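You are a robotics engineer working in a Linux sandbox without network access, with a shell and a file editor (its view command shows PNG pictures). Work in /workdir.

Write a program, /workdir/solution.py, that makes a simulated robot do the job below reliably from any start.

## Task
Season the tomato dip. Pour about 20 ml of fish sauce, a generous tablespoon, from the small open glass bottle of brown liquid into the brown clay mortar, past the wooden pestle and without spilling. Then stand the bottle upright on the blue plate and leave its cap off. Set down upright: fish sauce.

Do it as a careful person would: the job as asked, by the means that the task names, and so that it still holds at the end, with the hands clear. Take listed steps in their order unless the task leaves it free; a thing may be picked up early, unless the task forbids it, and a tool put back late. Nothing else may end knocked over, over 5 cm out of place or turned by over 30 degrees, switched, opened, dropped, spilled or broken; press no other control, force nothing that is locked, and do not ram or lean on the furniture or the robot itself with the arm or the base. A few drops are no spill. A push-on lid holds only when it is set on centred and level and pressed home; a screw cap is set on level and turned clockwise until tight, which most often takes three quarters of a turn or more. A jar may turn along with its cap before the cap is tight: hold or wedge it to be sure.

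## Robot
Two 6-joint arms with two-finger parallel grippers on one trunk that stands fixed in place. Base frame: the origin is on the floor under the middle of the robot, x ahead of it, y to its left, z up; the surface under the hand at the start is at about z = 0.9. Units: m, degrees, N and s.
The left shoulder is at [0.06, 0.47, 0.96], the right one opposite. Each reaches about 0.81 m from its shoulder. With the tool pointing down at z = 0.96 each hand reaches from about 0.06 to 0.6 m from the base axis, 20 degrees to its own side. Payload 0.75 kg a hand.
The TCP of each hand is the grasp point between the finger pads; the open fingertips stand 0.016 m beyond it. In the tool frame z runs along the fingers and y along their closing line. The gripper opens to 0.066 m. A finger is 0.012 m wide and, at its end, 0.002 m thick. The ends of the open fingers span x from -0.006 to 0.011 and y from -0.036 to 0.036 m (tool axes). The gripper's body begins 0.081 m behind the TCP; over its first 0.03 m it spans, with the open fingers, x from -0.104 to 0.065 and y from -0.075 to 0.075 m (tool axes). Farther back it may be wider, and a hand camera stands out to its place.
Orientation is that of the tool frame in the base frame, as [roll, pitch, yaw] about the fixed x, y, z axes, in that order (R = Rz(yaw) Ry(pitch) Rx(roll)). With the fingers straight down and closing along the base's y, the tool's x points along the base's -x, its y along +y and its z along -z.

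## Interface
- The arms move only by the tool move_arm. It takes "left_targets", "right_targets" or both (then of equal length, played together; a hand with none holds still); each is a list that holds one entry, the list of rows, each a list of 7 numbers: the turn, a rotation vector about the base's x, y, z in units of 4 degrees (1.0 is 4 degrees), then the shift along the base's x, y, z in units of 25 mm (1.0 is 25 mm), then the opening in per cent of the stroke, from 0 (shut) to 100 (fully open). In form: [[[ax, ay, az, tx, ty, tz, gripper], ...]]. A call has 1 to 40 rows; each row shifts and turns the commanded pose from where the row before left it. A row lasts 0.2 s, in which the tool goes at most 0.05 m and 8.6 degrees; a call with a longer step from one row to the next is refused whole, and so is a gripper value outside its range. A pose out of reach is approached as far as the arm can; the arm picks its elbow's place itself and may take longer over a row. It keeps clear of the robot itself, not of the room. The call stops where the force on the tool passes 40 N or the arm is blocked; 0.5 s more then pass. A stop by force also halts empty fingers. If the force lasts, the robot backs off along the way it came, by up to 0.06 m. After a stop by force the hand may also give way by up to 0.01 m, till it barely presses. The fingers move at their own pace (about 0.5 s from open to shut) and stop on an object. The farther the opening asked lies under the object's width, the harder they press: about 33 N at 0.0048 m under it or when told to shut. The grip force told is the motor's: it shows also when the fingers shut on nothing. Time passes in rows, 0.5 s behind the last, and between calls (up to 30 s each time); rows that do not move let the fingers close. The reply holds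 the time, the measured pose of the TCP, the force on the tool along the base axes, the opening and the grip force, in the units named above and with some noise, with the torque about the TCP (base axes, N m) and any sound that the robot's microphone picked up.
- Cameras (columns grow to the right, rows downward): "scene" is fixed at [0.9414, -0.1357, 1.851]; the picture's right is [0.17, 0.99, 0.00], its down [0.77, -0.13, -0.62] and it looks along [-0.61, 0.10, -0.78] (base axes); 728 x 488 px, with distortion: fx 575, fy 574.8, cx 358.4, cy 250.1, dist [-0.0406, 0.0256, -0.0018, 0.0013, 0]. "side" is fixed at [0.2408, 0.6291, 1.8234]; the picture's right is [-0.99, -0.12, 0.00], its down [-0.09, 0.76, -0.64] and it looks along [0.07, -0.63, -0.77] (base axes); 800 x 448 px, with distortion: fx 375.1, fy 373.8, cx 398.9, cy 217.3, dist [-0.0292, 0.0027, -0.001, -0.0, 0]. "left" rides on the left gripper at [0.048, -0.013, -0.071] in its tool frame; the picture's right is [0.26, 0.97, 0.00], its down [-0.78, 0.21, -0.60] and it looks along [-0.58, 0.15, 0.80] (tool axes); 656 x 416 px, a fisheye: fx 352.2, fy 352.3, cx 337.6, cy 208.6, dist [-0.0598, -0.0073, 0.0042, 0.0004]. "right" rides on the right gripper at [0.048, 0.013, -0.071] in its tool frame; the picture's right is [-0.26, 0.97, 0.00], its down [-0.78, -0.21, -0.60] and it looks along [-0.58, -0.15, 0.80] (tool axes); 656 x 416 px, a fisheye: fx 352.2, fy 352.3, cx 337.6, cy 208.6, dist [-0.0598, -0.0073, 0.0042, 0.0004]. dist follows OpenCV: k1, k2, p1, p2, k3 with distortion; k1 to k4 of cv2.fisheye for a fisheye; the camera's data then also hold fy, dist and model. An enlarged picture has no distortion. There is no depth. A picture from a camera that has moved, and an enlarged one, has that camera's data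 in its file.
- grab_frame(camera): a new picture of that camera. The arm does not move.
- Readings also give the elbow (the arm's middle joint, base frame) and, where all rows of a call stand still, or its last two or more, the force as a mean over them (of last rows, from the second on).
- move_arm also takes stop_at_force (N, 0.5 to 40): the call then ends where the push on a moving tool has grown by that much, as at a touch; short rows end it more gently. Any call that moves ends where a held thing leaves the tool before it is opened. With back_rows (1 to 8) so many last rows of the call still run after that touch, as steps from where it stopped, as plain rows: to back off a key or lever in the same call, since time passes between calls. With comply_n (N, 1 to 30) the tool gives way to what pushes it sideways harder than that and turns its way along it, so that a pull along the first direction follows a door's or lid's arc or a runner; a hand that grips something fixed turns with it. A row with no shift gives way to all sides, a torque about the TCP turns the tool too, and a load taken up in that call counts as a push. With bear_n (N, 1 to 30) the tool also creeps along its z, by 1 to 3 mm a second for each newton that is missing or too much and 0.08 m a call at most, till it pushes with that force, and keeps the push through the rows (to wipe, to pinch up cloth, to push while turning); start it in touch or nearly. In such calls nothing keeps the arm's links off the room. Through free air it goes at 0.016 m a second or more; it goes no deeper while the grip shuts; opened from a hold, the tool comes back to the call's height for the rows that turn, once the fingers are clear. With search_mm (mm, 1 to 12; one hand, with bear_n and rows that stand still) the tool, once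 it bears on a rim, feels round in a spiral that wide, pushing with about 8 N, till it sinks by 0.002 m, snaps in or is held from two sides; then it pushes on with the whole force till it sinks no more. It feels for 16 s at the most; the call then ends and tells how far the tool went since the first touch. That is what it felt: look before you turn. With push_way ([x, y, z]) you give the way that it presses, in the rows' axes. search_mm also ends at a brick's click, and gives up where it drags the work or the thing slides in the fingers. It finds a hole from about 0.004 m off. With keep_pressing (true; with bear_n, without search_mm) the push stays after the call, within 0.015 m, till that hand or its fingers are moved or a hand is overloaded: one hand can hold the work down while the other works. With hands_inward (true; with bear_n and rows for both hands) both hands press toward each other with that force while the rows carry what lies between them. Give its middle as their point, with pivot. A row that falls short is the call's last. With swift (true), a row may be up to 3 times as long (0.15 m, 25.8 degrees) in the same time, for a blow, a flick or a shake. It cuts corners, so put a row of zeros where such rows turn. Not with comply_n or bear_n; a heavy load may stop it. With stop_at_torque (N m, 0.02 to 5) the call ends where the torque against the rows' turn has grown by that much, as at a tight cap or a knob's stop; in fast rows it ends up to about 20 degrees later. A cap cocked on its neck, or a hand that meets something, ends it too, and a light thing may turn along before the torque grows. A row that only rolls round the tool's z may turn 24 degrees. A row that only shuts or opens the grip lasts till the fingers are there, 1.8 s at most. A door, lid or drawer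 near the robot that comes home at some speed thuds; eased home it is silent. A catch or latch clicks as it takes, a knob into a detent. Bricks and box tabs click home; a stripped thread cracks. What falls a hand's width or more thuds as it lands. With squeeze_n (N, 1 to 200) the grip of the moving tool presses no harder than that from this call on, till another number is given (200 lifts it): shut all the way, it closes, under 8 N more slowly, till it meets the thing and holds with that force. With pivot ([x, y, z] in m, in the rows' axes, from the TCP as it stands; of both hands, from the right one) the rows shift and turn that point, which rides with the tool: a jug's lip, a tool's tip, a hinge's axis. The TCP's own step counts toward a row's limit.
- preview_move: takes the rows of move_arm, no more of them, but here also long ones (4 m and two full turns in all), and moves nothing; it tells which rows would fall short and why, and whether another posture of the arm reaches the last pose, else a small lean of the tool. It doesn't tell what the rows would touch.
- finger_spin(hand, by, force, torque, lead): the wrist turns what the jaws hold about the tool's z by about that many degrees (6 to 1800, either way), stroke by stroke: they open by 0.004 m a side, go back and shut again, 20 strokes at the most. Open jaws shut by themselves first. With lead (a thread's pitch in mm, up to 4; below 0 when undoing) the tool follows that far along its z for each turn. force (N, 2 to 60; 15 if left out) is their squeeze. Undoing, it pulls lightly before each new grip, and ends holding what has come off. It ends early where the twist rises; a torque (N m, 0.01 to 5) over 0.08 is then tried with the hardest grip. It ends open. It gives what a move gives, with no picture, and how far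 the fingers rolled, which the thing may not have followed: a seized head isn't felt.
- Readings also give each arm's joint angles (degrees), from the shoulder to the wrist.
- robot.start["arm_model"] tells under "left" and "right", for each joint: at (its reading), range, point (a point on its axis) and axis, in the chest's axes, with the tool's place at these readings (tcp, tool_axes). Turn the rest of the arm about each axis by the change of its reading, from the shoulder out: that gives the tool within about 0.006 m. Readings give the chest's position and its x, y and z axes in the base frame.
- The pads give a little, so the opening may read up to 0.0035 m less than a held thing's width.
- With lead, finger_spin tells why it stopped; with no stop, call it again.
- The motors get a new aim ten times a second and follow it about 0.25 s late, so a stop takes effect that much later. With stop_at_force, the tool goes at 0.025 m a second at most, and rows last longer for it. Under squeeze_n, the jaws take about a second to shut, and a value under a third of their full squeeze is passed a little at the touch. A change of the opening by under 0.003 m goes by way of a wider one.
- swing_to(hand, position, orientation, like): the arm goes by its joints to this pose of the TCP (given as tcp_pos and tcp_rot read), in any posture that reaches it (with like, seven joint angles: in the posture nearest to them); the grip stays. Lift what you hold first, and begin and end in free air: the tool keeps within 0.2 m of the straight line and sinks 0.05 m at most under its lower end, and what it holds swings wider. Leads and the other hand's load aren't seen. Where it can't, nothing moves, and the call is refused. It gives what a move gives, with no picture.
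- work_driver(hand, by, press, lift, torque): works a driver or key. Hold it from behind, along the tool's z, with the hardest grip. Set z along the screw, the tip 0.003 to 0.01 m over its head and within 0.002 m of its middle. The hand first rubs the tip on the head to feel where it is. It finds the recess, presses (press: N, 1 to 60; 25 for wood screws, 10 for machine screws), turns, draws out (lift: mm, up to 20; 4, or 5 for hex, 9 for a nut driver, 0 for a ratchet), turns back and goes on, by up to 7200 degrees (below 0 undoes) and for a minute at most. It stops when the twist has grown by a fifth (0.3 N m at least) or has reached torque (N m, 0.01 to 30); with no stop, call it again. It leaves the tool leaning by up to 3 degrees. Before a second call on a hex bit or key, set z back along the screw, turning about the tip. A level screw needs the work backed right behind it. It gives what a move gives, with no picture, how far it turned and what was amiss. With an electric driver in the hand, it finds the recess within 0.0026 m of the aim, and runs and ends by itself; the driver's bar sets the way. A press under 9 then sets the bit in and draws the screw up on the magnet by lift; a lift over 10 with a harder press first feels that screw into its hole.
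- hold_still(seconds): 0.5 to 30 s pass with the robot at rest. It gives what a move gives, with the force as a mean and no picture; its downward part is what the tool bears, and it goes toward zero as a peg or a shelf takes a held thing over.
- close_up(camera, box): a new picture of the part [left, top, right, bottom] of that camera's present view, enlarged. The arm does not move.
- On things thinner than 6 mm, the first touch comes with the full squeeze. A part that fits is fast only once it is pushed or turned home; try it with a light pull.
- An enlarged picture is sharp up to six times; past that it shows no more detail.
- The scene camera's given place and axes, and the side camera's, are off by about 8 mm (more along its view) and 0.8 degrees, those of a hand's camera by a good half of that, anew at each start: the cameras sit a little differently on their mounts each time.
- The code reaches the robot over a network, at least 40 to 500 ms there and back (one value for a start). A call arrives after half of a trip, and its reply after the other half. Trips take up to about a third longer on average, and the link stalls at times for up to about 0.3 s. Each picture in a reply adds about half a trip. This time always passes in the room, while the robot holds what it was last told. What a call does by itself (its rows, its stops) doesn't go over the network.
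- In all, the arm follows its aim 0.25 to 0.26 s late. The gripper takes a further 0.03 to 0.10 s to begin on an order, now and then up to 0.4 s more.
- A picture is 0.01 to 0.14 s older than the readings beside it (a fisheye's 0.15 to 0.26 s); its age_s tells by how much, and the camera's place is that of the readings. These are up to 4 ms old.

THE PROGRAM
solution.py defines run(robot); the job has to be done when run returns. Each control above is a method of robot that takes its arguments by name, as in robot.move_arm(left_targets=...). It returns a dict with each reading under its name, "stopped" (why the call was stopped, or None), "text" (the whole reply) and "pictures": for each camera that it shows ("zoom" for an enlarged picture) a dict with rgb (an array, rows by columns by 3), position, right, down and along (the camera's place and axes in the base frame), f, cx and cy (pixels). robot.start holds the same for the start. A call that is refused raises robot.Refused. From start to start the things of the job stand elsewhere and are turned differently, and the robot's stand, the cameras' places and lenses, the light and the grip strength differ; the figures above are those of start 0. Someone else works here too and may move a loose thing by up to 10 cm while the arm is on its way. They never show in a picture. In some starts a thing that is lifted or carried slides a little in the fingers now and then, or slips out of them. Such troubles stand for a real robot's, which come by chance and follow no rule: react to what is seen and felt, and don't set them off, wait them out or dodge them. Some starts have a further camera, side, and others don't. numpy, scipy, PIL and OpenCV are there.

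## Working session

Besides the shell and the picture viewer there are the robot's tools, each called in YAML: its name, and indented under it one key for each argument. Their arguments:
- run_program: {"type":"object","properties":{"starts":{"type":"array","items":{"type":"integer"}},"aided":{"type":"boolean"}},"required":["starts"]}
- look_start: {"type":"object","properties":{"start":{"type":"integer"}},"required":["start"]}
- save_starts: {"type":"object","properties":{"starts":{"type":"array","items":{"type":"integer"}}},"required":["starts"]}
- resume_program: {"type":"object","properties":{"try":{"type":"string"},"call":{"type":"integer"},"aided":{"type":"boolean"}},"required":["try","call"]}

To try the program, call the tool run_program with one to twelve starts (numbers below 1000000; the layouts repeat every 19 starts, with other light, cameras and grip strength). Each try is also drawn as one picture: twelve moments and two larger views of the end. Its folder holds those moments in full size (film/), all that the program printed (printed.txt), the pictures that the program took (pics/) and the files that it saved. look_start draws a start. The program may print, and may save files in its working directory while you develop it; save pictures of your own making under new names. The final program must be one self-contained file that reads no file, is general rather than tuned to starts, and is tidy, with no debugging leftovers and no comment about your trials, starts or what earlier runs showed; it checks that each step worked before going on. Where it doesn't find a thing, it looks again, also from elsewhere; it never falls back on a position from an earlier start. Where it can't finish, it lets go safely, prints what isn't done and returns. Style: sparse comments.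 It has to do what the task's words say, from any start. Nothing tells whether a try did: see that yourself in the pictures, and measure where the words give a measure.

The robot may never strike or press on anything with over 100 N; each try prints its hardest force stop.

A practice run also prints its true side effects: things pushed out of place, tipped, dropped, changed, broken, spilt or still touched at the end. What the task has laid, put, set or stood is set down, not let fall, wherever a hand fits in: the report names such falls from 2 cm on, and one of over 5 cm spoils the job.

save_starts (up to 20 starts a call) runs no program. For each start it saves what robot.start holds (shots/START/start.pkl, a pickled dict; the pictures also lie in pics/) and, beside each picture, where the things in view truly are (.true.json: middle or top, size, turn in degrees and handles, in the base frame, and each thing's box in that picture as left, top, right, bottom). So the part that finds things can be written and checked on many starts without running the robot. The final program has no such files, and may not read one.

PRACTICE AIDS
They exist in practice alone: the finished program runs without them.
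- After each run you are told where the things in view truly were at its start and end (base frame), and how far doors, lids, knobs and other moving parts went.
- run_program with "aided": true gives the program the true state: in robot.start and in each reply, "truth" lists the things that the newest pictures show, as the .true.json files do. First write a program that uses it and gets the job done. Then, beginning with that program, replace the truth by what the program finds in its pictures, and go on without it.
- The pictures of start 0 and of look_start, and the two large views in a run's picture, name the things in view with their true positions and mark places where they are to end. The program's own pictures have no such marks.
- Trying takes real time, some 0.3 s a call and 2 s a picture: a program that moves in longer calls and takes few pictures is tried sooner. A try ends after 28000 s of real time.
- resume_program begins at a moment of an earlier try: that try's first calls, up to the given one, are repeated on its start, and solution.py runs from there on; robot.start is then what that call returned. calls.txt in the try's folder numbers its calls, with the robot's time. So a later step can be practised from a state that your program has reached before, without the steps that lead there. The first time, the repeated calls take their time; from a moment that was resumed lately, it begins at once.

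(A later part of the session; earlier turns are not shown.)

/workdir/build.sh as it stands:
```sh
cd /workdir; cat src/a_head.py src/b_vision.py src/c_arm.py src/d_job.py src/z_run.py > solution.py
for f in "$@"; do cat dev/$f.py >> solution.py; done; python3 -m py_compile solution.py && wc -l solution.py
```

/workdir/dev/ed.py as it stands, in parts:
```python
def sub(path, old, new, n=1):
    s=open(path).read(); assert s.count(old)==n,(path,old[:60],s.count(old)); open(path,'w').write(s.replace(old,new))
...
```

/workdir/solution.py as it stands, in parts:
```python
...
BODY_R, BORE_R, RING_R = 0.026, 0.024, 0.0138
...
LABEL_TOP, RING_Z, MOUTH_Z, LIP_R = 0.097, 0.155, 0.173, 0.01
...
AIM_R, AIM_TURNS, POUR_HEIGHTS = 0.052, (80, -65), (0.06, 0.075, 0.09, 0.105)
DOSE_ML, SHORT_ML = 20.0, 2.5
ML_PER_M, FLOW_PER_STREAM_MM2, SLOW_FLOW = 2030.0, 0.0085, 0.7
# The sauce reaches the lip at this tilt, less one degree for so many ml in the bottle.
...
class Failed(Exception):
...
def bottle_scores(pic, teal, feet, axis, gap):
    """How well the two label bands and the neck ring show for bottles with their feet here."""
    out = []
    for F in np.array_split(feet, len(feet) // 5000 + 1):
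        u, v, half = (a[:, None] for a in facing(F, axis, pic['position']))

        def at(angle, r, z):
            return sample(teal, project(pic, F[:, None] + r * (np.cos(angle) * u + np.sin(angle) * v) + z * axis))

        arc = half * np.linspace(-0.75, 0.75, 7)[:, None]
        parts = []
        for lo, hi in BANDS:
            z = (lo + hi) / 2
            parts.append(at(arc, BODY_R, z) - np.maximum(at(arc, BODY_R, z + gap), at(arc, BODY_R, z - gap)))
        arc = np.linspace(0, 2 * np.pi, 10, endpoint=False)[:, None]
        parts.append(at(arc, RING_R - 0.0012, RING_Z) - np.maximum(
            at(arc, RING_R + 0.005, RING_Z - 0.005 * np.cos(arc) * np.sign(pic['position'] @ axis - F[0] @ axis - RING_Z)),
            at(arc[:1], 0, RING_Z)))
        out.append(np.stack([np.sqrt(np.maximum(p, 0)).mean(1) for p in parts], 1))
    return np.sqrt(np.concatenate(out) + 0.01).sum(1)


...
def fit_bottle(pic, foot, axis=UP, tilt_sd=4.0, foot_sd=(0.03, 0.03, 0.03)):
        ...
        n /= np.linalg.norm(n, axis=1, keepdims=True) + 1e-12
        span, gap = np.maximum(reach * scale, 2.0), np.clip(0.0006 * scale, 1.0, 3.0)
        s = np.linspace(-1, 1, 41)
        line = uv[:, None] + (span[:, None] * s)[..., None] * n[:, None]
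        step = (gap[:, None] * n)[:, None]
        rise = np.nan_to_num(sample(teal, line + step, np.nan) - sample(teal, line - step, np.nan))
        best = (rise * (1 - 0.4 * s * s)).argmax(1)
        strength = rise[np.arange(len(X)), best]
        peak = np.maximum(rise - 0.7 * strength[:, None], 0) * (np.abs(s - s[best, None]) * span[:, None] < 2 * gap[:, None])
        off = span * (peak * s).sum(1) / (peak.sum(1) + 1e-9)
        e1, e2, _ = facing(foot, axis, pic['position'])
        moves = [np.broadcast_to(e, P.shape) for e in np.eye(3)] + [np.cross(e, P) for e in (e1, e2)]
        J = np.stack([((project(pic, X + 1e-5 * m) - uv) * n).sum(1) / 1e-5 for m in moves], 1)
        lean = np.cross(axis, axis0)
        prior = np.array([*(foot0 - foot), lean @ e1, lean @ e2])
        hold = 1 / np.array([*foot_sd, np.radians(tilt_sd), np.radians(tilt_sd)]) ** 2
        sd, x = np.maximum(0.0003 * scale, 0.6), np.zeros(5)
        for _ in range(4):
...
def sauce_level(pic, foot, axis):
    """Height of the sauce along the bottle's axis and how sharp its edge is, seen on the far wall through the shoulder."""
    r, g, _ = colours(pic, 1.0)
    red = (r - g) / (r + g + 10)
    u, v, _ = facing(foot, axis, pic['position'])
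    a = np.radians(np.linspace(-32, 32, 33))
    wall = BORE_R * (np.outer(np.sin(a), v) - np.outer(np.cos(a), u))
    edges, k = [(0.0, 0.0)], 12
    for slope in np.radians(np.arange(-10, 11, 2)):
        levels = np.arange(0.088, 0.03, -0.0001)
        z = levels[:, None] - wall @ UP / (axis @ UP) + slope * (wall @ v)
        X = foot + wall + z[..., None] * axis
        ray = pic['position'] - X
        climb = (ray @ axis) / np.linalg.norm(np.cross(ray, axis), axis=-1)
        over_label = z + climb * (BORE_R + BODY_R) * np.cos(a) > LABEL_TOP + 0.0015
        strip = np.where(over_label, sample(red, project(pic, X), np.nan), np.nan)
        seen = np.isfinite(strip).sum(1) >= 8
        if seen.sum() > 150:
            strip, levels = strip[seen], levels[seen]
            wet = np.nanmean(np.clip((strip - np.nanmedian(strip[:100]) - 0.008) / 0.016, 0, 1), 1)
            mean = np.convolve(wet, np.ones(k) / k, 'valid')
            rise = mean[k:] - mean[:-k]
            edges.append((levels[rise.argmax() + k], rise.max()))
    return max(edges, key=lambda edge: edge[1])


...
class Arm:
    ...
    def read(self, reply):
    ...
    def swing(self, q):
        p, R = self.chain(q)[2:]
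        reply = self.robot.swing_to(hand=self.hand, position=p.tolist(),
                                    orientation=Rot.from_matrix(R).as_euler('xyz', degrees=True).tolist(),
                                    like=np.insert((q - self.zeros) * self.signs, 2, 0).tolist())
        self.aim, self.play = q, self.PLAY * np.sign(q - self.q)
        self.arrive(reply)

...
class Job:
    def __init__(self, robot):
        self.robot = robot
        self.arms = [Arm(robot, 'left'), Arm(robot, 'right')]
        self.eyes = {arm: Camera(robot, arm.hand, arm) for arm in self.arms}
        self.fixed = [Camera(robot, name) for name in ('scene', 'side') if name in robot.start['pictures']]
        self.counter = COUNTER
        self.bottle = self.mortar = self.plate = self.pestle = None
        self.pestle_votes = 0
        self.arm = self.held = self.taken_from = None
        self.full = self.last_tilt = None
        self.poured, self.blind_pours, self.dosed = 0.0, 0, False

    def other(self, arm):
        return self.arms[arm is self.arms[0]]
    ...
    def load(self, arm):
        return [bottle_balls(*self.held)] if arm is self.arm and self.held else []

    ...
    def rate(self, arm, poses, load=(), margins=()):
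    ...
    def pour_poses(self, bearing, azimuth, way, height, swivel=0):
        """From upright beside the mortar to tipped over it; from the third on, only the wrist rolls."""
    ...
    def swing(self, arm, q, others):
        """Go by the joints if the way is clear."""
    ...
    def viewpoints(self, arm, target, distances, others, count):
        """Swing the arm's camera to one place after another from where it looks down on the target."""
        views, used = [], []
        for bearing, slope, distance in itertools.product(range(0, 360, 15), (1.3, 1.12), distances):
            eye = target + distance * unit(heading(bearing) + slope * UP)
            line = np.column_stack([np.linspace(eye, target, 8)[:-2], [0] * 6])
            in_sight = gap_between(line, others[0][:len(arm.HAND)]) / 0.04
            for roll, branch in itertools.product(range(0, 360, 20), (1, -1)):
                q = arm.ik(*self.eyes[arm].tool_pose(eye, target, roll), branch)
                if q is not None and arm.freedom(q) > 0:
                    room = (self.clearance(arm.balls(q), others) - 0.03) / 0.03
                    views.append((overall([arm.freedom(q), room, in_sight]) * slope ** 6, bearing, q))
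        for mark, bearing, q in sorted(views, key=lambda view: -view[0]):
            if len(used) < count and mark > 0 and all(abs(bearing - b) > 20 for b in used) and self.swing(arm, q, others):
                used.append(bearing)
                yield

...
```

```bash
cd /workdir && cat src/c_arm.py src/z_run.py; cat dev/ed.py; ls dev
```

```text
class Arm:
    """One arm. Its joints stick, so every move is planned in joint angles and aimed past their play."""
    PLAY = np.array([0.2, 0.85, 0.45, 0.15, 0.2, 0.3])
    HAND = np.array(
        [(0.004, s * (0.034 + 0.25 * b), 0.016 - b, 0.004 + 0.17 * b)
         for s in (-1, 1) for b in np.linspace(0, 0.08, 6)]
        + [(x, y, -0.1, 0.02) for x in (-0.02, 0.015) for y in (-0.057, -0.02, 0.02, 0.057)]
        + [(x, y, -0.1, 0.02) for x in (-0.086, -0.053, 0.046) for y in (-0.02, 0.02)]
        + [(0, 0, z, 0.048) for z in (-0.135, -0.165, -0.2)])

    def __init__(self, robot, hand):
        self.robot, self.hand = robot, hand
        model, chest = robot.start['arm_model'][hand], np.array(robot.start['chest position'])
        points = np.array(model['point']) + chest
        self.shoulder, upper = points[1], points[3] - points[1]
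        self.links = np.linalg.norm([upper, points[5] - points[3], model['tcp'] + chest - points[5]], axis=1)
        bend = angle_between(upper, UP) * np.sign(upper[0]) - model['at'][1]
        side = np.sign(model['axis'][0][2])
        self.signs, self.zeros = np.array([side, 1, 1, side, 1, side]), np.array([0, bend, -bend, 0, 0, 0])
        self.limits = np.delete(model['range'], 2, 0) + self.zeros[:, None]
        self.trim, self.play, self.opening, self.work_branch = np.eye(3), np.zeros(6), 100, -1
        self.read(robot.start)
        self.home = self.aim = self.q

    def read(self, reply):
        self.p = np.array(reply[self.hand + '_tcp_pos'], float)
        self.R = Rot.from_euler('xyz', reply[self.hand + '_tcp_rot'], degrees=True).as_matrix() @ self.trim
        self.width, self.push = reply[self.hand + '_width'], reply[self.hand + '_wrist_force'][2]
        self.time = reply['time_s']
        angles = np.delete(reply[self.hand + '_joint angles'], 2) * self.signs + self.zeros
        self.branch = 1 if angles[4] > 0 else -1
        q = self.ik(self.p, self.R, self.branch)
        self.q = q if q is not None and np.abs(q - angles).max() < 10 else angles

    def retrim(self, correction):
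        """Take the tool to be truly turned by this rotation from where it is read."""
        self.trim = self.trim @ self.R.T @ correction @ self.R
        self.R = correction @ self.R

    def ik(self, p, R, branch=None):
        R, branch = R @ self.trim.T, branch or self.work_branch
        a, b, c = self.links
        w = p - c * R[:, 2] - self.shoulder
        d = np.linalg.norm(w)
        if not 0.1 < d < a + b - 0.001:
            return None
        base = np.degrees(np.arctan2(w[1], w[0]))
        upper = np.degrees(np.arccos(w[2] / d) - np.arccos((a * a + d * d - b * b) / (2 * a * d)))
        elbow = 180 - np.degrees(np.arccos((a * a + b * b - d * d) / (2 * a * b)))
        M = Rot.from_euler('ZY', [base, upper + elbow], degrees=True).as_matrix().T @ R * branch
        wrist = np.arctan2(M[1, 2], M[0, 2]), branch * np.arccos(np.clip(branch * M[2, 2], -1, 1)), \
            np.arctan2(M[2, 1], -M[2, 0])
        return np.array([base, upper, elbow, *np.degrees(wrist)])

    def chain(self, q):
        """Elbow, wrist, TCP and the tool's axes as they are read."""
        upper, fore = Rot.from_euler('ZY', [[q[0], q[1]], [q[0], q[1] + q[2]]], degrees=True).as_matrix()
        R = fore @ Rot.from_euler('ZYZ', q[3:], degrees=True).as_matrix()
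        elbow = self.shoulder + self.links[0] * upper[:, 2]
        wrist = elbow + self.links[1] * fore[:, 2]
        return elbow, wrist, wrist + self.links[2] * R[:, 2], R

    def pose(self, q):
        p, R = self.chain(q)[2:]
        return p, R @ self.trim

    def balls(self, q, load=()):
        """Hand, load and forearm as rows of x, y, z and radius."""
        elbow, wrist, p, R = self.chain(q)
        own = np.vstack([self.HAND, *load])
        return np.vstack([np.column_stack([p + own[:, :3] @ (R @ self.trim).T, own[:, 3]]),
                          np.column_stack([np.linspace(wrist, elbow, 7), [0.04] * 7])])

    def freedom(self, q):
        """How far the posture is from stretched, from a straight wrist and from the stops: 1 is ample, 0 too little."""
        stops = np.minimum(q - self.limits[:, 0], self.limits[:, 1] - q).min()
        return min((q[2] - 16) / 25, (abs(q[4]) - 8) / 20, (stops - 4) / 20)

    def line(self, stops, step=0.02, sweep=4.0):
        """Joint path in straight lines through these poses, one entry a row, or None where it can't be followed."""
        path, (p0, R0) = [self.q], (self.p, self.R)
        for p, R in stops:
            spin = Rot.from_matrix(R @ R0.T).as_rotvec()
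            n = 1 + int(1.57 * max(np.linalg.norm(p - p0) / step, np.degrees(np.linalg.norm(spin)) / sweep))
            for t in (1 - np.cos(np.linspace(0, np.pi, n + 1)[1:])) / 2:
                q = self.ik(p0 + t * (p - p0), Rot.from_rotvec(t * spin).as_matrix() @ R0, self.branch)
                if q is None or np.abs(q - path[-1]).max() > 30:
                    return None
                if (q < self.limits[:, 0]).any() or (q > self.limits[:, 1]).any():
                    return None
                path.append(q)
            p0, R0 = p, R
        return path[1:]

    def follow(self, path):
        q, sag, rows = self.q, self.aim - self.q - self.play, []
        for goal in path:
            self.play = np.where(np.abs(goal - q) > 0.1 * self.PLAY, self.PLAY * np.sign(goal - q), self.play)
            (p0, R0), q = self.pose(self.aim), goal
            self.aim = q + sag + self.play
            p, R = self.pose(self.aim)
            row = np.r_[np.degrees(Rot.from_matrix(R @ R0.T).as_rotvec()) / 4, (p - p0) / 0.025]
            n = int(max(np.linalg.norm(row[:3]) / 2.1, np.linalg.norm(row[3:]) / 1.95)) + 1
            rows += [[*(row / n).tolist(), self.opening]] * n
        for i in range(0, len(rows), 40):
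            self.arrive(self.robot.move_arm(**{self.hand + '_targets': [rows[i:i + 40]]}))

    def arrive(self, reply):
        self.read(reply)
        if reply['stopped']:
            self.aim, self.play = self.q, np.zeros(6)
            raise Failed(f"the {self.hand} arm was stopped: {reply['stopped']}")

    def move(self, *stops, **pace):
        path = self.line(stops, **pace)
        if path is None:
            raise Failed(f'the {self.hand} arm cannot get there')
        self.follow(path + path[-1:])

    def go(self, p, R, tolerance=0.003, **pace):
        for attempt in range(4):
            off = Rot.from_matrix(R @ self.R.T).magnitude() * 0.2 + np.linalg.norm(p - self.p)
            if attempt and off < tolerance:
                return
            self.move((p, R), **pace)

    def swing(self, q):
        p, R = self.chain(q)[2:]
        reply = self.robot.swing_to(hand=self.hand, position=p.tolist(),
                                    orientation=Rot.from_matrix(R).as_euler('xyz', degrees=True).tolist(),
                                    like=np.insert((q - self.zeros) * self.signs, 2, 0).tolist())
        self.aim, self.play = q, self.PLAY * np.sign(q - self.q)
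        self.arrive(reply)

    def at_home(self):
        return np.abs(self.q - self.home).max() < 5

    def grip(self, opening):
        self.opening = opening
        self.follow([self.q] * 4)


class Camera:
    """A fixed camera, or one that rides on an arm. Its pictures carry the best known camera pose."""

    def __init__(self, robot, name, arm=None):
        self.robot, self.name, self.arm = robot, name, arm
        self.wide = wide = robot.start['pictures'][name]
        self.white = white_of(wide)
        self.place = np.array(wide['position'], float)
        self.axes = np.column_stack([wide['right'], wide['down'], wide['along']])
        if arm:
            self.place = (self.place - arm.p) @ arm.R + mount_error(wide, arm.p, arm.R)
            self.axes = arm.R.T @ self.axes
        # The way along which the camera's place is least well known.
        self.unsure = self.axes[:, 2]

    def posed(self, pic):
        p, R = (self.arm.p, self.arm.R) if self.arm else (0, np.eye(3))
        right, down, along = (R @ self.axes).T
        return dict(pic, white=self.white, position=p + R @ self.place, unsure=R @ self.unsure,
                    right=right, down=down, along=along)

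    def frame(self):
        return self.posed(self.robot.grab_frame(camera=self.name)['pictures'][self.name])

    def zoom(self, centre, radius):
        wide = self.posed(self.wide)
        size = np.array(wide['rgb'].shape[1::-1])
        middle = project(wide, centre).clip(8, size - 8)
        half = max(16, wide['f'] * np.arctan(radius / np.linalg.norm(centre - wide['position'])))
        box = np.r_[middle - half, middle + half].clip(0, np.r_[size, size]).astype(int)
        return self.posed(self.robot.close_up(camera=self.name, box=box.tolist())['pictures']['zoom'])

    def tool_pose(self, eye, target, roll):
        """The tool's pose that puts this hand camera at eye, looking at the target."""
        along = unit(target - eye)
        right = turn(along, roll) @ unit(np.cross(along, UP))
        R = np.column_stack([right, np.cross(along, right), along]) @ self.axes.T
        return eye - R @ self.place, R


    # Pouring

    def read_level(self):
        """Height of the sauce in the upright bottle as the free hand's camera sees it now, or None."""
        arm, eye = self.arm, self.eyes[self.other(self.arm)]
        foot, axis = arm.p + arm.R @ self.held[0], arm.R @ self.held[1]
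        foot = search_bottle(eye.frame(), foot, (0.06, 0.06, 0.03), axis, step=0.004)[0]
        pic = eye.zoom(foot + 0.085 * axis, 0.085)
        foot, axis = search_bottle(pic, foot, (0.03, 0.03, 0.04), axis, (-6, -3, 0, 3, 6))
        foot, axis, fits = fit_bottle(pic, foot, axis, 6.0)
        level, sharpness = sauce_level(pic, foot, axis)
        return level if fits[2] > 0.6 and fits[0] + fits[1] > 0.1 and sharpness > 0.35 else None

    def measure_dose(self, plan):
        """Replace the estimate of what is poured by the fall of the level, if that shows from some place."""
        arm, free = self.arm, self.other(self.arm)
        postures = [arm.q] + [arm.ik(*pose) for pose in self.pour_poses(*plan)]
        sweep = np.vstack([arm.balls(q, self.load(arm)) for q in postures if q is not None])
        target = arm.p + arm.R @ (self.held[0] + 0.075 * self.held[1])
        views = self.viewpoints(free, target, (0.26, 0.32, 0.38), [sweep], 4)
        for _ in views if free.at_home() else itertools.chain([None], views):
            level = self.read_level()
            if level:
                self.full = self.full or level * ML_PER_M + self.poured
                self.poured, self.blind_pours = self.full - level * ML_PER_M, 0
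                return
        if self.blind_pours > 1:
            raise Failed('neither the level nor the stream shows')
        print('The level does not show; going by the drops seen.')

    def tilt(self):
        return angle_between(self.arm.R @ (self.held[1] * [1, 0, 1]), UP)

    def roll(self, steps):
        """Tip the bottle farther by these degrees, one a row, with the wrist alone."""
        arm = self.arm
        way = np.sign(np.cross(UP, arm.R @ self.held[1]) @ arm.R[:, 2])
        arm.follow([arm.q + np.r_[np.zeros(5), way * total] for total in np.cumsum(steps)])

    def level_off(self):
        if self.tilt() > 75:
            self.roll([-5] * 5)

    def stream(self):
        """Roughly the ml a second that run out."""
        arm, eye, (foot, axis) = self.arm, self.eyes[self.arm], self.held
        lip = arm.p + arm.R @ (foot + MOUTH_Z * axis) - LIP_R * UP
        looks = (eye.zoom(lip - 0.02 * UP, 0.05) for _ in range(3))
        first, second = next(looks), next(looks)
        if view_shifted(first, second):
            first, second = second, next(looks)
        area = stream_area(first, second, lip)
        # With the camera on the low side of the hand, a finger hides part of the fall.
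        seen = 0.6 if arm.R[2, 1] * eye.place[1] < 0 else 1.0
        return min(area, 220) * FLOW_PER_STREAM_MM2 / seen if area > 26 else 0.0

    def trickle(self):
        """Tip till the sauce runs, keep it to a trickle till the drops seen add up to a portion, and tip back."""
        arm, missing = self.arm, DOSE_ML - self.poured
        portion = missing * np.interp(missing, (3, 12), (0.9, 0.58))
        begin = (self.last_tilt or LAST_DROP_TILT - (self.full or BANDS[1][0] * ML_PER_M) / ML_PER_DEGREE) - 2
        for _ in range(2):
            rest = begin - self.tilt()
            if rest > 0.5:
                self.roll([*np.diff(rest * (1 - np.cos(np.linspace(0, np.pi, 3 + int(rest)))) / 2), 0, 0])
        out, limit, looked = 0.0, begin + 5, arm.time - 2
        for _ in range(30):
            flow = self.stream()
            if flow and not out:
                limit = self.tilt() + 0.5 + portion / ML_PER_DEGREE
            gained, looked = flow * (arm.time - looked), arm.time
            out += gained
            farther = flow < SLOW_FLOW and (not out or out + 3 < portion)
            if self.tilt() > limit or not farther and (not flow or out + gained / 2 > portion):
                break
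            self.roll([0.25, 0.25, 0] if farther else [0])
        self.last_tilt, self.blind_pours = self.tilt(), 0 if out else self.blind_pours + 1
        self.poured += out
        self.roll([-4, -6, -6, -4] + [0] * 6)

    def pour(self, plan):
        """From beside the mortar over it and back. False if the mortar moved or can't be reached as the bottle sits."""
        arm, poses = self.arm, self.pour_poses(*plan)
        arm.move(*poses[1:3], sweep=5)
        self.check_hold()
        ready = self.can_pour(plan) and not self.has_moved('mortar')
        if ready:
            poses = self.pour_poses(*plan)
            arm.go(*poses[2])
            self.trickle()
        arm.move(poses[1], poses[0], sweep=5)
        return ready

    def can_pour(self, plan):
        return self.rate(self.arm, self.pour_poses(*plan), self.load(self.arm)) > -np.inf

    def carry_to_mortar(self):
        for _ in range(4):
            self.locate_again('mortar')
            mark, plan = self.plan_pour(self.arm)
            if mark == -np.inf:
                raise Failed(f'the {self.arm.hand} arm does not reach the mortar')
            self.travel(self.arm, *self.pour_poses(*plan)[0])
            if not self.has_moved('mortar'):
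                return plan
        raise Failed('the mortar keeps moving')

    def dose(self):
        """Pour in portions, reading the level after each."""
        plan = self.carry_to_mortar()
        for _ in range(12):
            self.arm.read(self.robot.hold_still(seconds=1.5))
            sits_well = self.check_hold()
            self.measure_dose(plan)
            self.dosed = self.poured > DOSE_ML - SHORT_ML
            if self.dosed:
                return
            if not sits_well:
                raise Failed('the bottle slid in the fingers')
            if not self.can_pour(plan) or self.has_moved('mortar') or not self.pour(plan):
                self.locate_pestle()
                plan = self.carry_to_mortar()
        raise Failed('too little sauce comes out')

    def advance(self):
        """Look at how things stand and do what is left of the job. True if nothing was."""
        self.withdraw()
        self.survey()
        if self.dosed and np.linalg.norm((self.bottle - self.plate)[:2]) < PLATE_FLAT_R:
            return True
        self.pick(self.choose_arm())
        if not self.dosed:
            self.dose()
        self.stand_on_plate()
        return False


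def run(robot):
    job, troubles = Job(robot), (Failed, robot.Refused)
    for _ in range(12):
        try:
            if job.advance():
                print(f'Poured {job.poured:.1f} ml; the bottle stands on the plate.')
                return
        except troubles as trouble:
            print(f'Trouble: {trouble}.')
    try:
        job.withdraw()
    except troubles as trouble:
        print(f'Could not withdraw: {trouble}.')
    if not job.dosed:
        print(f'Not done: {job.poured:.0f} of {DOSE_ML:.0f} ml are poured.')
    print('Not done: the bottle is not seen standing on the plate.')
def sub(path, old, new, n=1):
    s=open(path).read(); assert s.count(old)==n,(path,old[:60],s.count(old)); open(path,'w').write(s.replace(old,new))
def between(path, a, b, new):
    s=open(path).read(); i=s.index(a); j=s.index(b,i) if b else len(s); open(path,'w').write(s[:i]+new+s[j:])
A,B,C,J,Z,H=['/workdir/'+f for f in 'src/a_head.py src/b_vision.py src/c_arm.py src/d_job.py src/z_run.py dev/hook.py'.split()]
ae.py
aim.py
base.py
both.py
cmp.py
cmp2.py
e1.py
e2.py
e3.py
e4.py
ed.py
fall.py
fl.py
heap.py
hook.py
inhand.py
inhand2.py
inhand3.py
kin.py
low.py
mb.py
mb2.py
mb3.py
mb4.py
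mock.py
mock2.py
mock3.py
mock4.py
mock5.py
mont.py
movehook.py
noside.py
peek.py
peekhook.py
pieces.py
pours.py
pours2.py
pours3.py
pours4.py
rim0.py
rim1.py
rimhook.py
ringmove.py
rl.py
scene_only.py
sim.py
sm.py
t.py
t10.py
t11.py
t12.py
t13.py
t14.py
t15.py
t16.py
t2.py
t3.py
t4.py
t5.py
t6.py
t7.py
t8.py
t9.py
vis.py
vis2.py
weigh.py
weigh2.py
```

```bash
cd /workdir && cat dev/hook.py dev/sm.py && python3 dev/sm.py 030 && ls runs 2>/dev/null | tail -5; ls
```

```text
import pickle, traceback, time as _time
np.set_printoptions(precision=4, suppress=True, linewidth=200)
_LOG, _STATE = [], {'truth': {}, 't': 0, 'n': 0, 'depth': 0}


class _Spy:
    def __init__(s, robot):
        s._r, s.start, s.Refused = robot, robot.start, robot.Refused
        s._see(robot.start)

    def _see(s, r):
        for t in r.get('truth') or []:
            _STATE['truth'][t['name']] = t
        _STATE['t'] = r.get('time_s', _STATE['t'])

    def __getattr__(s, name):
        def call(**kw):
            _STATE['n'] += 1
            r = getattr(s._r, name)(**kw)
            s._see(r)
            _LOG.append((_STATE['n'], name, kw, {k: v for k, v in r.items() if k != 'pictures'}))
            if r.get('stopped') or 'sound' in r:
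                print('   !!', _STATE['n'], name, r.get('stopped'), r.get('sound'))
            return r
        return call


def _short(x):
    if isinstance(x, (Arm,)): return x.hand
    if isinstance(x, Camera): return x.name
    if isinstance(x, dict): return 'pic'
    if isinstance(x, Job): return ''
    if isinstance(x, (tuple, list)): return '(' + ' '.join(map(_short, x)) + ')'
    if isinstance(x, np.ndarray): return str(x) if x.size <= 6 else 'M'
    if isinstance(x, float): return f'{x:.4f}'
    return str(x)


def _true(name):
    t = _STATE['truth'].get(name)
    return f" TRUE {t['centre']} tilt {t['tilt']} z {t['foot_top_z']}" if t else ''


def _trace(owner, name, after=None, args=True):
    f = owner[name] if isinstance(owner, dict) else getattr(owner, name)

    def g(*a, **k):
        out = f(*a, **k)
        print(f"[{_STATE['n']:3d} {_STATE['t']:5.1f}] {name} {_short(a) if args else ''} -> {_short(out)}", after(*a) if after else '')
        return out
    if isinstance(owner, dict): owner[name] = g
    else: setattr(owner, name, g)


_B = 'fish sauce bottle'
_NAMES = {'bottle': _B, 'mortar': 'clay mortar', 'plate': 'dinner plate'}
_posed = Camera.posed
_PICS = {}
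def _posed2(self, pic):
    out = _posed(self, pic)
    if pic is not self.wide: _PICS[_STATE['n']] = {k: v for k, v in out.items() if k != 'rgb'}
    return out
Camera.posed = _posed2
_fit = fit_bottle
def fit_bottle(pic, *a, **k):
    out = _fit(pic, *a, **k)
    _PICS.get(_STATE['n'], {})['fit'] = out
    _STATE['fit'] = out[2]
    return out
for _n in ('find_mortar', 'find_plate', 'sauce_level'): _trace(globals(), _n, args=False)
_trace(Job, 'roll', lambda s, *a: f'tilt {s.tilt():.2f} rows {len(a[0])}', False)
_trace(Job, 'locate', lambda s, n, *a: f'{n} {getattr(s, n)}' + _true(_NAMES[n]), False)
_trace(Job, 'locate_pestle', lambda s: s.pestle)
_trace(Job, 'has_moved')
_trace(Job, 'choose_arm', lambda s: [a.work_branch for a in s.arms])
_trace(Job, 'sight', lambda s, a, *r: f"{_STATE['fit']} tcp {a.p}" + _true(_B), False)
_trace(Job, 'close_in', lambda s, a: f"trim {np.degrees(Rot.from_matrix(a.trim).as_rotvec())}")
_trace(Job, 'measure_hold', lambda s: (f"h {-s.held[0] @ s.held[1]:.4f} out {(s.held[0] - (s.held[0] @ s.held[1]) * s.held[1])[2]:.4f} lean {angle_between(s.held[1], side_grip(0)[2]):.1f}" if s.held else 'lost') + f" w {s.arm.width}")
_trace(Job, 'read_level', lambda s: f"{_STATE['fit']}" + _true(_B))
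_trace(Job, 'measure_dose', lambda s, *a: f"poured {s.poured:.1f}", False)
_trace(Job, 'stream', lambda s: f"tilt {s.tilt():.2f}" + _true(_B))
_trace(Job, 'lower', lambda s, p, R: f"over floor {s.arm.p[2] - p[2]:.4f}", False)
_trace(Job, 'release', lambda s, *a: f"at {s.bottle}")
_trace(Job, 'carry_to_mortar')
_trace(Job, 'trickle', lambda s: f'est {s.poured:.1f}')
_trace(globals(), 'view_shifted', args=False)
_trace(Job, 'plan_aside')
_trace(Arm, 'swing', lambda s, q: f"q {s.q}")
_spot = Job.spot_bottle
def _spot2(c, *a):
    out = _spot(c, *a)
    print(f"[{_STATE['n']:3d} {_STATE['t']:5.1f}] spot_bottle {c.name} {_short(out)} {_STATE['fit']}")
    return out
Job.spot_bottle = staticmethod(_spot2)
_run = run


def run(robot):
    import sys
    out, sys.stdout = sys.stdout, open('trace.txt', 'w', buffering=1)
    try:
        _run(_Spy(robot))
    except Exception:
        print(traceback.format_exc()[-400:])
    finally:
        print('END', _STATE['n'], _STATE['t'], 'cpu', _time.process_time())
        pickle.dump((_LOG, _PICS), open('log.pkl', 'wb'))
        sys.stdout = out
        print(''.join(l for l in open('trace.txt') if not l.startswith('[')))
import sys,glob,re
for d in sorted(glob.glob(f'/workdir/runs/{sys.argv[1]}_*'),key=lambda d:int(d.split('start')[-1])):
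    s=d.split('/')[-1]+': '; last=None
    for l in open(d+'/trace.txt'):
        m=re.match(r'\[ *(\d+) +([\d.]+)\] (\w+) .*?-> (.*)',l)
        if not m:
            if not l.startswith(('[','Poured','END')): s+=' «'+l.strip()[:90]+'»'
            continue
        n,name,out=m[1],m[3],m[4]
        if name=='choose_arm': s+=out.split()[0]+' '
        if name=='close_in' and out.startswith('False'): s+=f'again#{n} '
        if name=='sight' and out.startswith('None'): s+=f'UNSEEN#{n} '
        if name=='has_moved' and out.startswith('True'): s+=f'MOVED#{n} '
        if name=='measure_hold':
            w=out.split(); h='lost' if 'lost' in out else (round(float(w[2])*1e3),round(float(w[4])*1e3),round(float(w[6])))
            if last is None or 'lost' in (h,last) or max(abs(a-b) for a,b in zip(h,last))>1: s+=f'hold#{n}{h}{"" if w[0]=="True" else "!"} '.replace(', ','/'); last=h
        if name=='stream':
            w=out.split(); k=globals().get('k',0)+1
            if float(w[0])>0 or globals().get('on'): s+=(f'{float(w[0]):.1f} ' if globals().get('on') else f'[{k}@{float(w[2]):.1f}: {float(w[0]):.1f} '); on=True
            tl=float(w[2])
        if name=='view_shifted' and out.startswith('True'): s+='~'
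        if name=='trickle': s+=f'@{tl:.1f}] est{out.split()[-1]} '; on=False
        if name=='read_level' and out.startswith('None'): s+=f'NOLEVEL#{n} '
        if name=='measure_dose': s+='='+out.split()[-1]+' '; k=0
        if name=='lower': s+=f'low{float(out.split()[-1])*1e3:.0f} '
    print(s)
030_start200: left again#15 hold#35(69/0/1) =0.0 [7@85.2: 1.6 1.4 0.0 1.7 1.4 1.5 1.0 0.0 @85.5] est10.0 hold#102(78/-5/0) =4.9 [4@84.8: 0.5 0.0 1.3 1.6 0.9 0.0 1.7 @86.2] est12.4 hold#145(80/-5/1)! =15.0  «Trouble: the bottle slid in the fingers.»MOVED#150 hold#157(85/-6/1)! low-0 left hold#210(66/1/0) =14.8 [3@84.9: 0.5 0.0 2.5 @85.8] est19.0 hold#246(66/-6/3) =18.9 low-4 
030_start201: right hold#30(69/-1/0) =0.0 [6@84.8: 0.8 1.3 1.9 1.7 0.8 0.0 @84.9] est10.9 =11.0 [6@85.4: 1.0 1.4 1.2 @85.5] est17.1 =16.8 [5@85.9: 1.3 @85.9] est19.5 =19.3 low-5 
030_start202: right again#16 hold#37(69/0/0) =0.0 hold#49(84/-6/2)! [12@86.7: 1.2 1.1 1.1 0.3 1.7 1.9 1.2 0.7 0.8 @87.6] est11.2 hold#119(86/-6/4)! =10.8  «Trouble: the bottle slid in the fingers.»MOVED#124 hold#128(89/-6/4)! low1 right hold#174(69/0/1) =8.9 [2@85.8: 0.5 0.0 1.4 @87.2] est11.5 hold#210(70/-2/1) =15.4 hold#215(74/-5/1) [5@87.5: 1.0 1.5 1.4 @87.5] est19.7 =20.1 low-4 
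030_start203: right again#15 hold#37(69/0/0) =0.0 [3@83.7: 1.0 0.0 0.0 0.0 1.9 1.2 1.1 0.0 1.1 @85.8] est9.4 =6.3 [3@85.1: 0.9 0.0 0.0 1.2 1.9 0.8 0.0 @85.8] est13.2 =11.0 [5@85.3: 0.8 0.0 1.9 1.9 @86.3] est18.0 =17.9 low-2 
030_start204: right again#18 hold#39(70/0/1) =0.0 ~[7@85.1: 0.5 0.0 1.8 1.9 1.8 1.9 @86.3] est10.8 =13.2 [6@87.0: 1.5 1.8 @87.0] est17.9 =17.9 low-3 
030_start205: right hold#28(69/0/0) =0.0 [8@85.6: 1.0 0.6 1.4 1.4 0.8 0.0 @86.5] est9.3 hold#90(73/-1/2) =13.8 hold#95(78/-1/4) ~[7@86.4: 0.8 0.5 0.0 @86.5] est16.4 =14.6 [5@86.5: 1.2 0.8 0.0 @86.5] est18.3 =16.6 [7@87.2: 0.9 0.4 1.1 @87.3] est21.0 hold#208(82/-1/6)! =20.1 hold#218(88/-1/8)! low-4 
030_start206: right again#16 hold#39(66/0/2) =0.0 [3@83.3: 1.4 1.4 0.5 0.4 1.5 1.7 1.9 1.6 @84.0] est12.1 =16.4 [7@84.5: 1.3 1.3 @84.5] est19.8 =18.1 low8 
030_start207: right again#19 hold#42(65/2/1) =0.0 [5@83.9: 0.5 0.8 0.0 1.3 0.5 0.0 @84.7] est9.1 =5.1 [5@84.9: 1.1 1.1 0.0 @85.0] est11.3 =8.5 [5@85.5: 1.9 @85.5] est13.9 =14.0 [6@86.2: 1.9 @86.2] est19.6 =19.3 low-4 
030_start208: right again#16 hold#40(84/-3/0)! low-0 hold#81(72/-1/1) =0.0 [9@85.4: 1.0 0.0 1.9 1.9 1.8 0.5 0.0 @86.2] est10.3 hold#147(74/-3/0) =6.9 hold#152(78/-5/1) [9@87.5: 1.2 1.2 1.2 1.3 @87.5] est13.8 hold#195(86/-6/2)! =9.9  «Trouble: the bottle slid in the fingers.»MOVED#201 low1 right hold#251(98/-1/0)! low1 hold#291(99/2/2)! low2 hold#330(70/0/2) hold#339(73/-7/2) =9.7 [2@86.1: 1.0 1.9 1.7 @86.2] est16.1 =16.4 [6@86.6: 1.4 @86.6] est18.8 =20.1 low0 
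030_start209: right hold#27(69/0/1) =0.0 [8@85.7: 1.3 1.7 1.6 0.0 0.0 1.5 1.0 @86.3] est11.0 hold#88(86/-1/3)! =14.4  «Trouble: the bottle slid in the fingers.»low-0 right hold#149(67/1/1) =14.8 [4@85.1: 1.2 0.0 @85.2] est17.0 hold#183(70/0/2) =15.0 hold#188(76/0/5) [9@86.6: 0.9 0.0 @86.6] est16.7 =15.8 hold#232(83/0/7)! [7@86.9: 0.9 1.4 @86.9] est19.6 hold#264(90/3/14)! =18.9  «Trouble: the right arm does not reach the plate.»low1 left hold#319(69/-1/1) hold#326(70/-4/0) low-3 
033_start179
033_start38
034_start140
034_start143
034_start147
__pycache__
build.sh
dev
old
pics
runs
shots
solution.py
src
start0
```

```bash
cd /workdir && cp -r src old/src_020 && python3 - <<'E'
import pickle,glob,re,numpy as np
for d in sorted(glob.glob('runs/030_*')):
    ts=[]
    last=None
    for l in open(d+'/trace.txt'):
        m=re.match(r'\[ *(\d+) +([\d.]+)\] (\w+) .*?-> (.*)',l)
        if not m: continue
        if m[3]=='roll' and last is not None and 'rows 1' in m[4] or m[3]=='roll' and 'rows 3' in m[4] and last is not None: ts.append(float(m[2])-last)
        if m[3]=='roll': last=float(m[2])
    print(d, np.round(np.median(ts),2), len(ts))
E
```

```text
runs/030_start200 1.4 29
runs/030_start201 2.0 24
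runs/030_start202 1.4 31
runs/030_start203 1.6 28
runs/030_start204 1.7 19
runs/030_start205 2.0 38
runs/030_start206 1.4 18
runs/030_start207 2.9 28
runs/030_start208 1.7 37
runs/030_start209 1.8 37
```

```bash
cd /workdir && python3 - <<'E'
exec(open('/workdir/dev/ed.py').read())
sub(A,"DOSE_ML, SHORT_ML = 20.0, 2.5\n","DOSE_ML, SHORT_ML = 20.0, (1.7, 2.8)\n")
sub(J,"        self.poured, self.blind_pours, self.dosed = 0.0, 0, False\n","        self.poured, self.blind_pours, self.dosed = 0.0, 0, False\n        self.look_times = [2.0]\n")
sub(Z,"""            gained, looked = flow * (arm.time - looked), arm.time
""","""            self.look_times.append(arm.time - looked)
            gained, looked = flow * self.look_times[-1], arm.time
""")
sub(Z,"""            self.dosed = self.poured > DOSE_ML - SHORT_ML
""","""            # The least that can be added is what runs out between two looks, at about 1 ml a second.
            self.dosed = self.poured > DOSE_ML - np.clip(np.median(self.look_times), *SHORT_ML)
""")
sub(Z,"""        return self.rate(self.arm, self.pour_poses(*plan), self.load(self.arm)) > -np.inf
""","""        by_body = self.arm.width > 0.04
        return by_body and self.rate(self.arm, self.pour_poses(*plan), self.load(self.arm)) > -np.inf
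""")
E
sh build.sh; awk 'length>120{print FILENAME": "FNR": "length}' src/*.py; python3 -m pyflakes solution.py 2>&1 | head
```

```text
1100 solution.py
src/b_vision.py: 76: 123
src/b_vision.py: 135: 125
src/b_vision.py: 153: 123
src/d_job.py: 269: 122
python3.13: No module named pyflakes
```

```bash
cd /workdir && python3 - <<'E'
exec(open('/workdir/dev/ed.py').read())
sub(B,"""        parts.append(at(arc, RING_R - 0.0012, RING_Z) - np.maximum(
            at(arc, RING_R + 0.005, RING_Z - 0.005 * np.cos(arc) * np.sign(pic['position'] @ axis - F[0] @ axis - RING_Z)),
            at(arc[:1], 0, RING_Z)))
""","""        above = np.sign((pic['position'] - F[0]) @ axis - RING_Z)
        parts.append(at(arc, RING_R - 0.0012, RING_Z) - np.maximum(
            at(arc, RING_R + 0.005, RING_Z - 0.005 * above * np.cos(arc)), at(arc[:1], 0, RING_Z)))
""")
sub(B,"""        peak = np.maximum(rise - 0.7 * strength[:, None], 0) * (np.abs(s - s[best, None]) * span[:, None] < 2 * gap[:, None])
""","""        close = np.abs(s - s[best, None]) * span[:, None] < 2 * gap[:, None]
        peak = np.maximum(rise - 0.7 * strength[:, None], 0) * close
""")
sub(B,'''"""Height of the sauce along the bottle's axis and how sharp its edge is, seen on the far wall through the shoulder."""''','''"""Height of the sauce and how sharp its edge is, seen on the bottle's far wall through its shoulder."""''')
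sub(J,"""            if len(used) < count and mark > 0 and all(abs(bearing - b) > 20 for b in used) and self.swing(arm, q, others):
""","""            new = all(abs(bearing - b) > 20 for b in used)
            if len(used) < count and mark > 0 and new and self.swing(arm, q, others):
""")
E
sh build.sh; awk 'length>120{print FILENAME": "FNR": "length}' solution.py
python3 - <<'E'
import ast,re,collections
src=open('/workdir/solution.py').read(); t=ast.parse(src)
names=collections.Counter(re.findall(r'[A-Za-z_]\w*',src))
for n in ast.walk(t):
    if isinstance(n,(ast.FunctionDef,ast.ClassDef)) and names[n.name]<2: print('unused def',n.name)
    if isinstance(n,ast.Name) and isinstance(n.ctx,ast.Store) and names[n.id]<2: print('unused name',n.id)
    if isinstance(n,ast.Attribute) and isinstance(n.ctx,ast.Store) and names[n.attr]<2: print('unused attr',n.attr)
for f in ast.walk(t):
    if isinstance(f,ast.FunctionDef):
        st={n.id for n in ast.walk(f) if isinstance(n,ast.Name) and isinstance(n.ctx,ast.Store)}|{a.arg for a in f.args.args}
        ld={n.id for n in ast.walk(f) if isinstance(n,ast.Name) and isinstance(n.ctx,ast.Load)}
        if st-ld-{'_','self'}: print(f.name,st-ld-{'_','self'})
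E
grep -n -B2 -A2 '^class \|# Pouring' solution.py | head -60
```

```text
1102 solution.py
unused def spot_mortar
unused def spot_plate
27-
28-
29:class Failed(Exception):
30-    pass
31-
--
343-
344-
345:class Arm:
346-    """One arm. Its joints stick, so every move is planned in joint angles and aimed past their play."""
347-    PLAY = np.array([0.2, 0.85, 0.45, 0.15, 0.2, 0.3])
--
485-
486-
487:class Camera:
488-    """A fixed camera, or one that rides on an arm. Its pictures carry the best known camera pose."""
489-
--
540-
541-
542:class Job:
543-    def __init__(self, robot):
544-        self.robot = robot
--
945-            self.go_home(arm)
946-
947:    # Pouring
948-
949-    def read_level(self):
```

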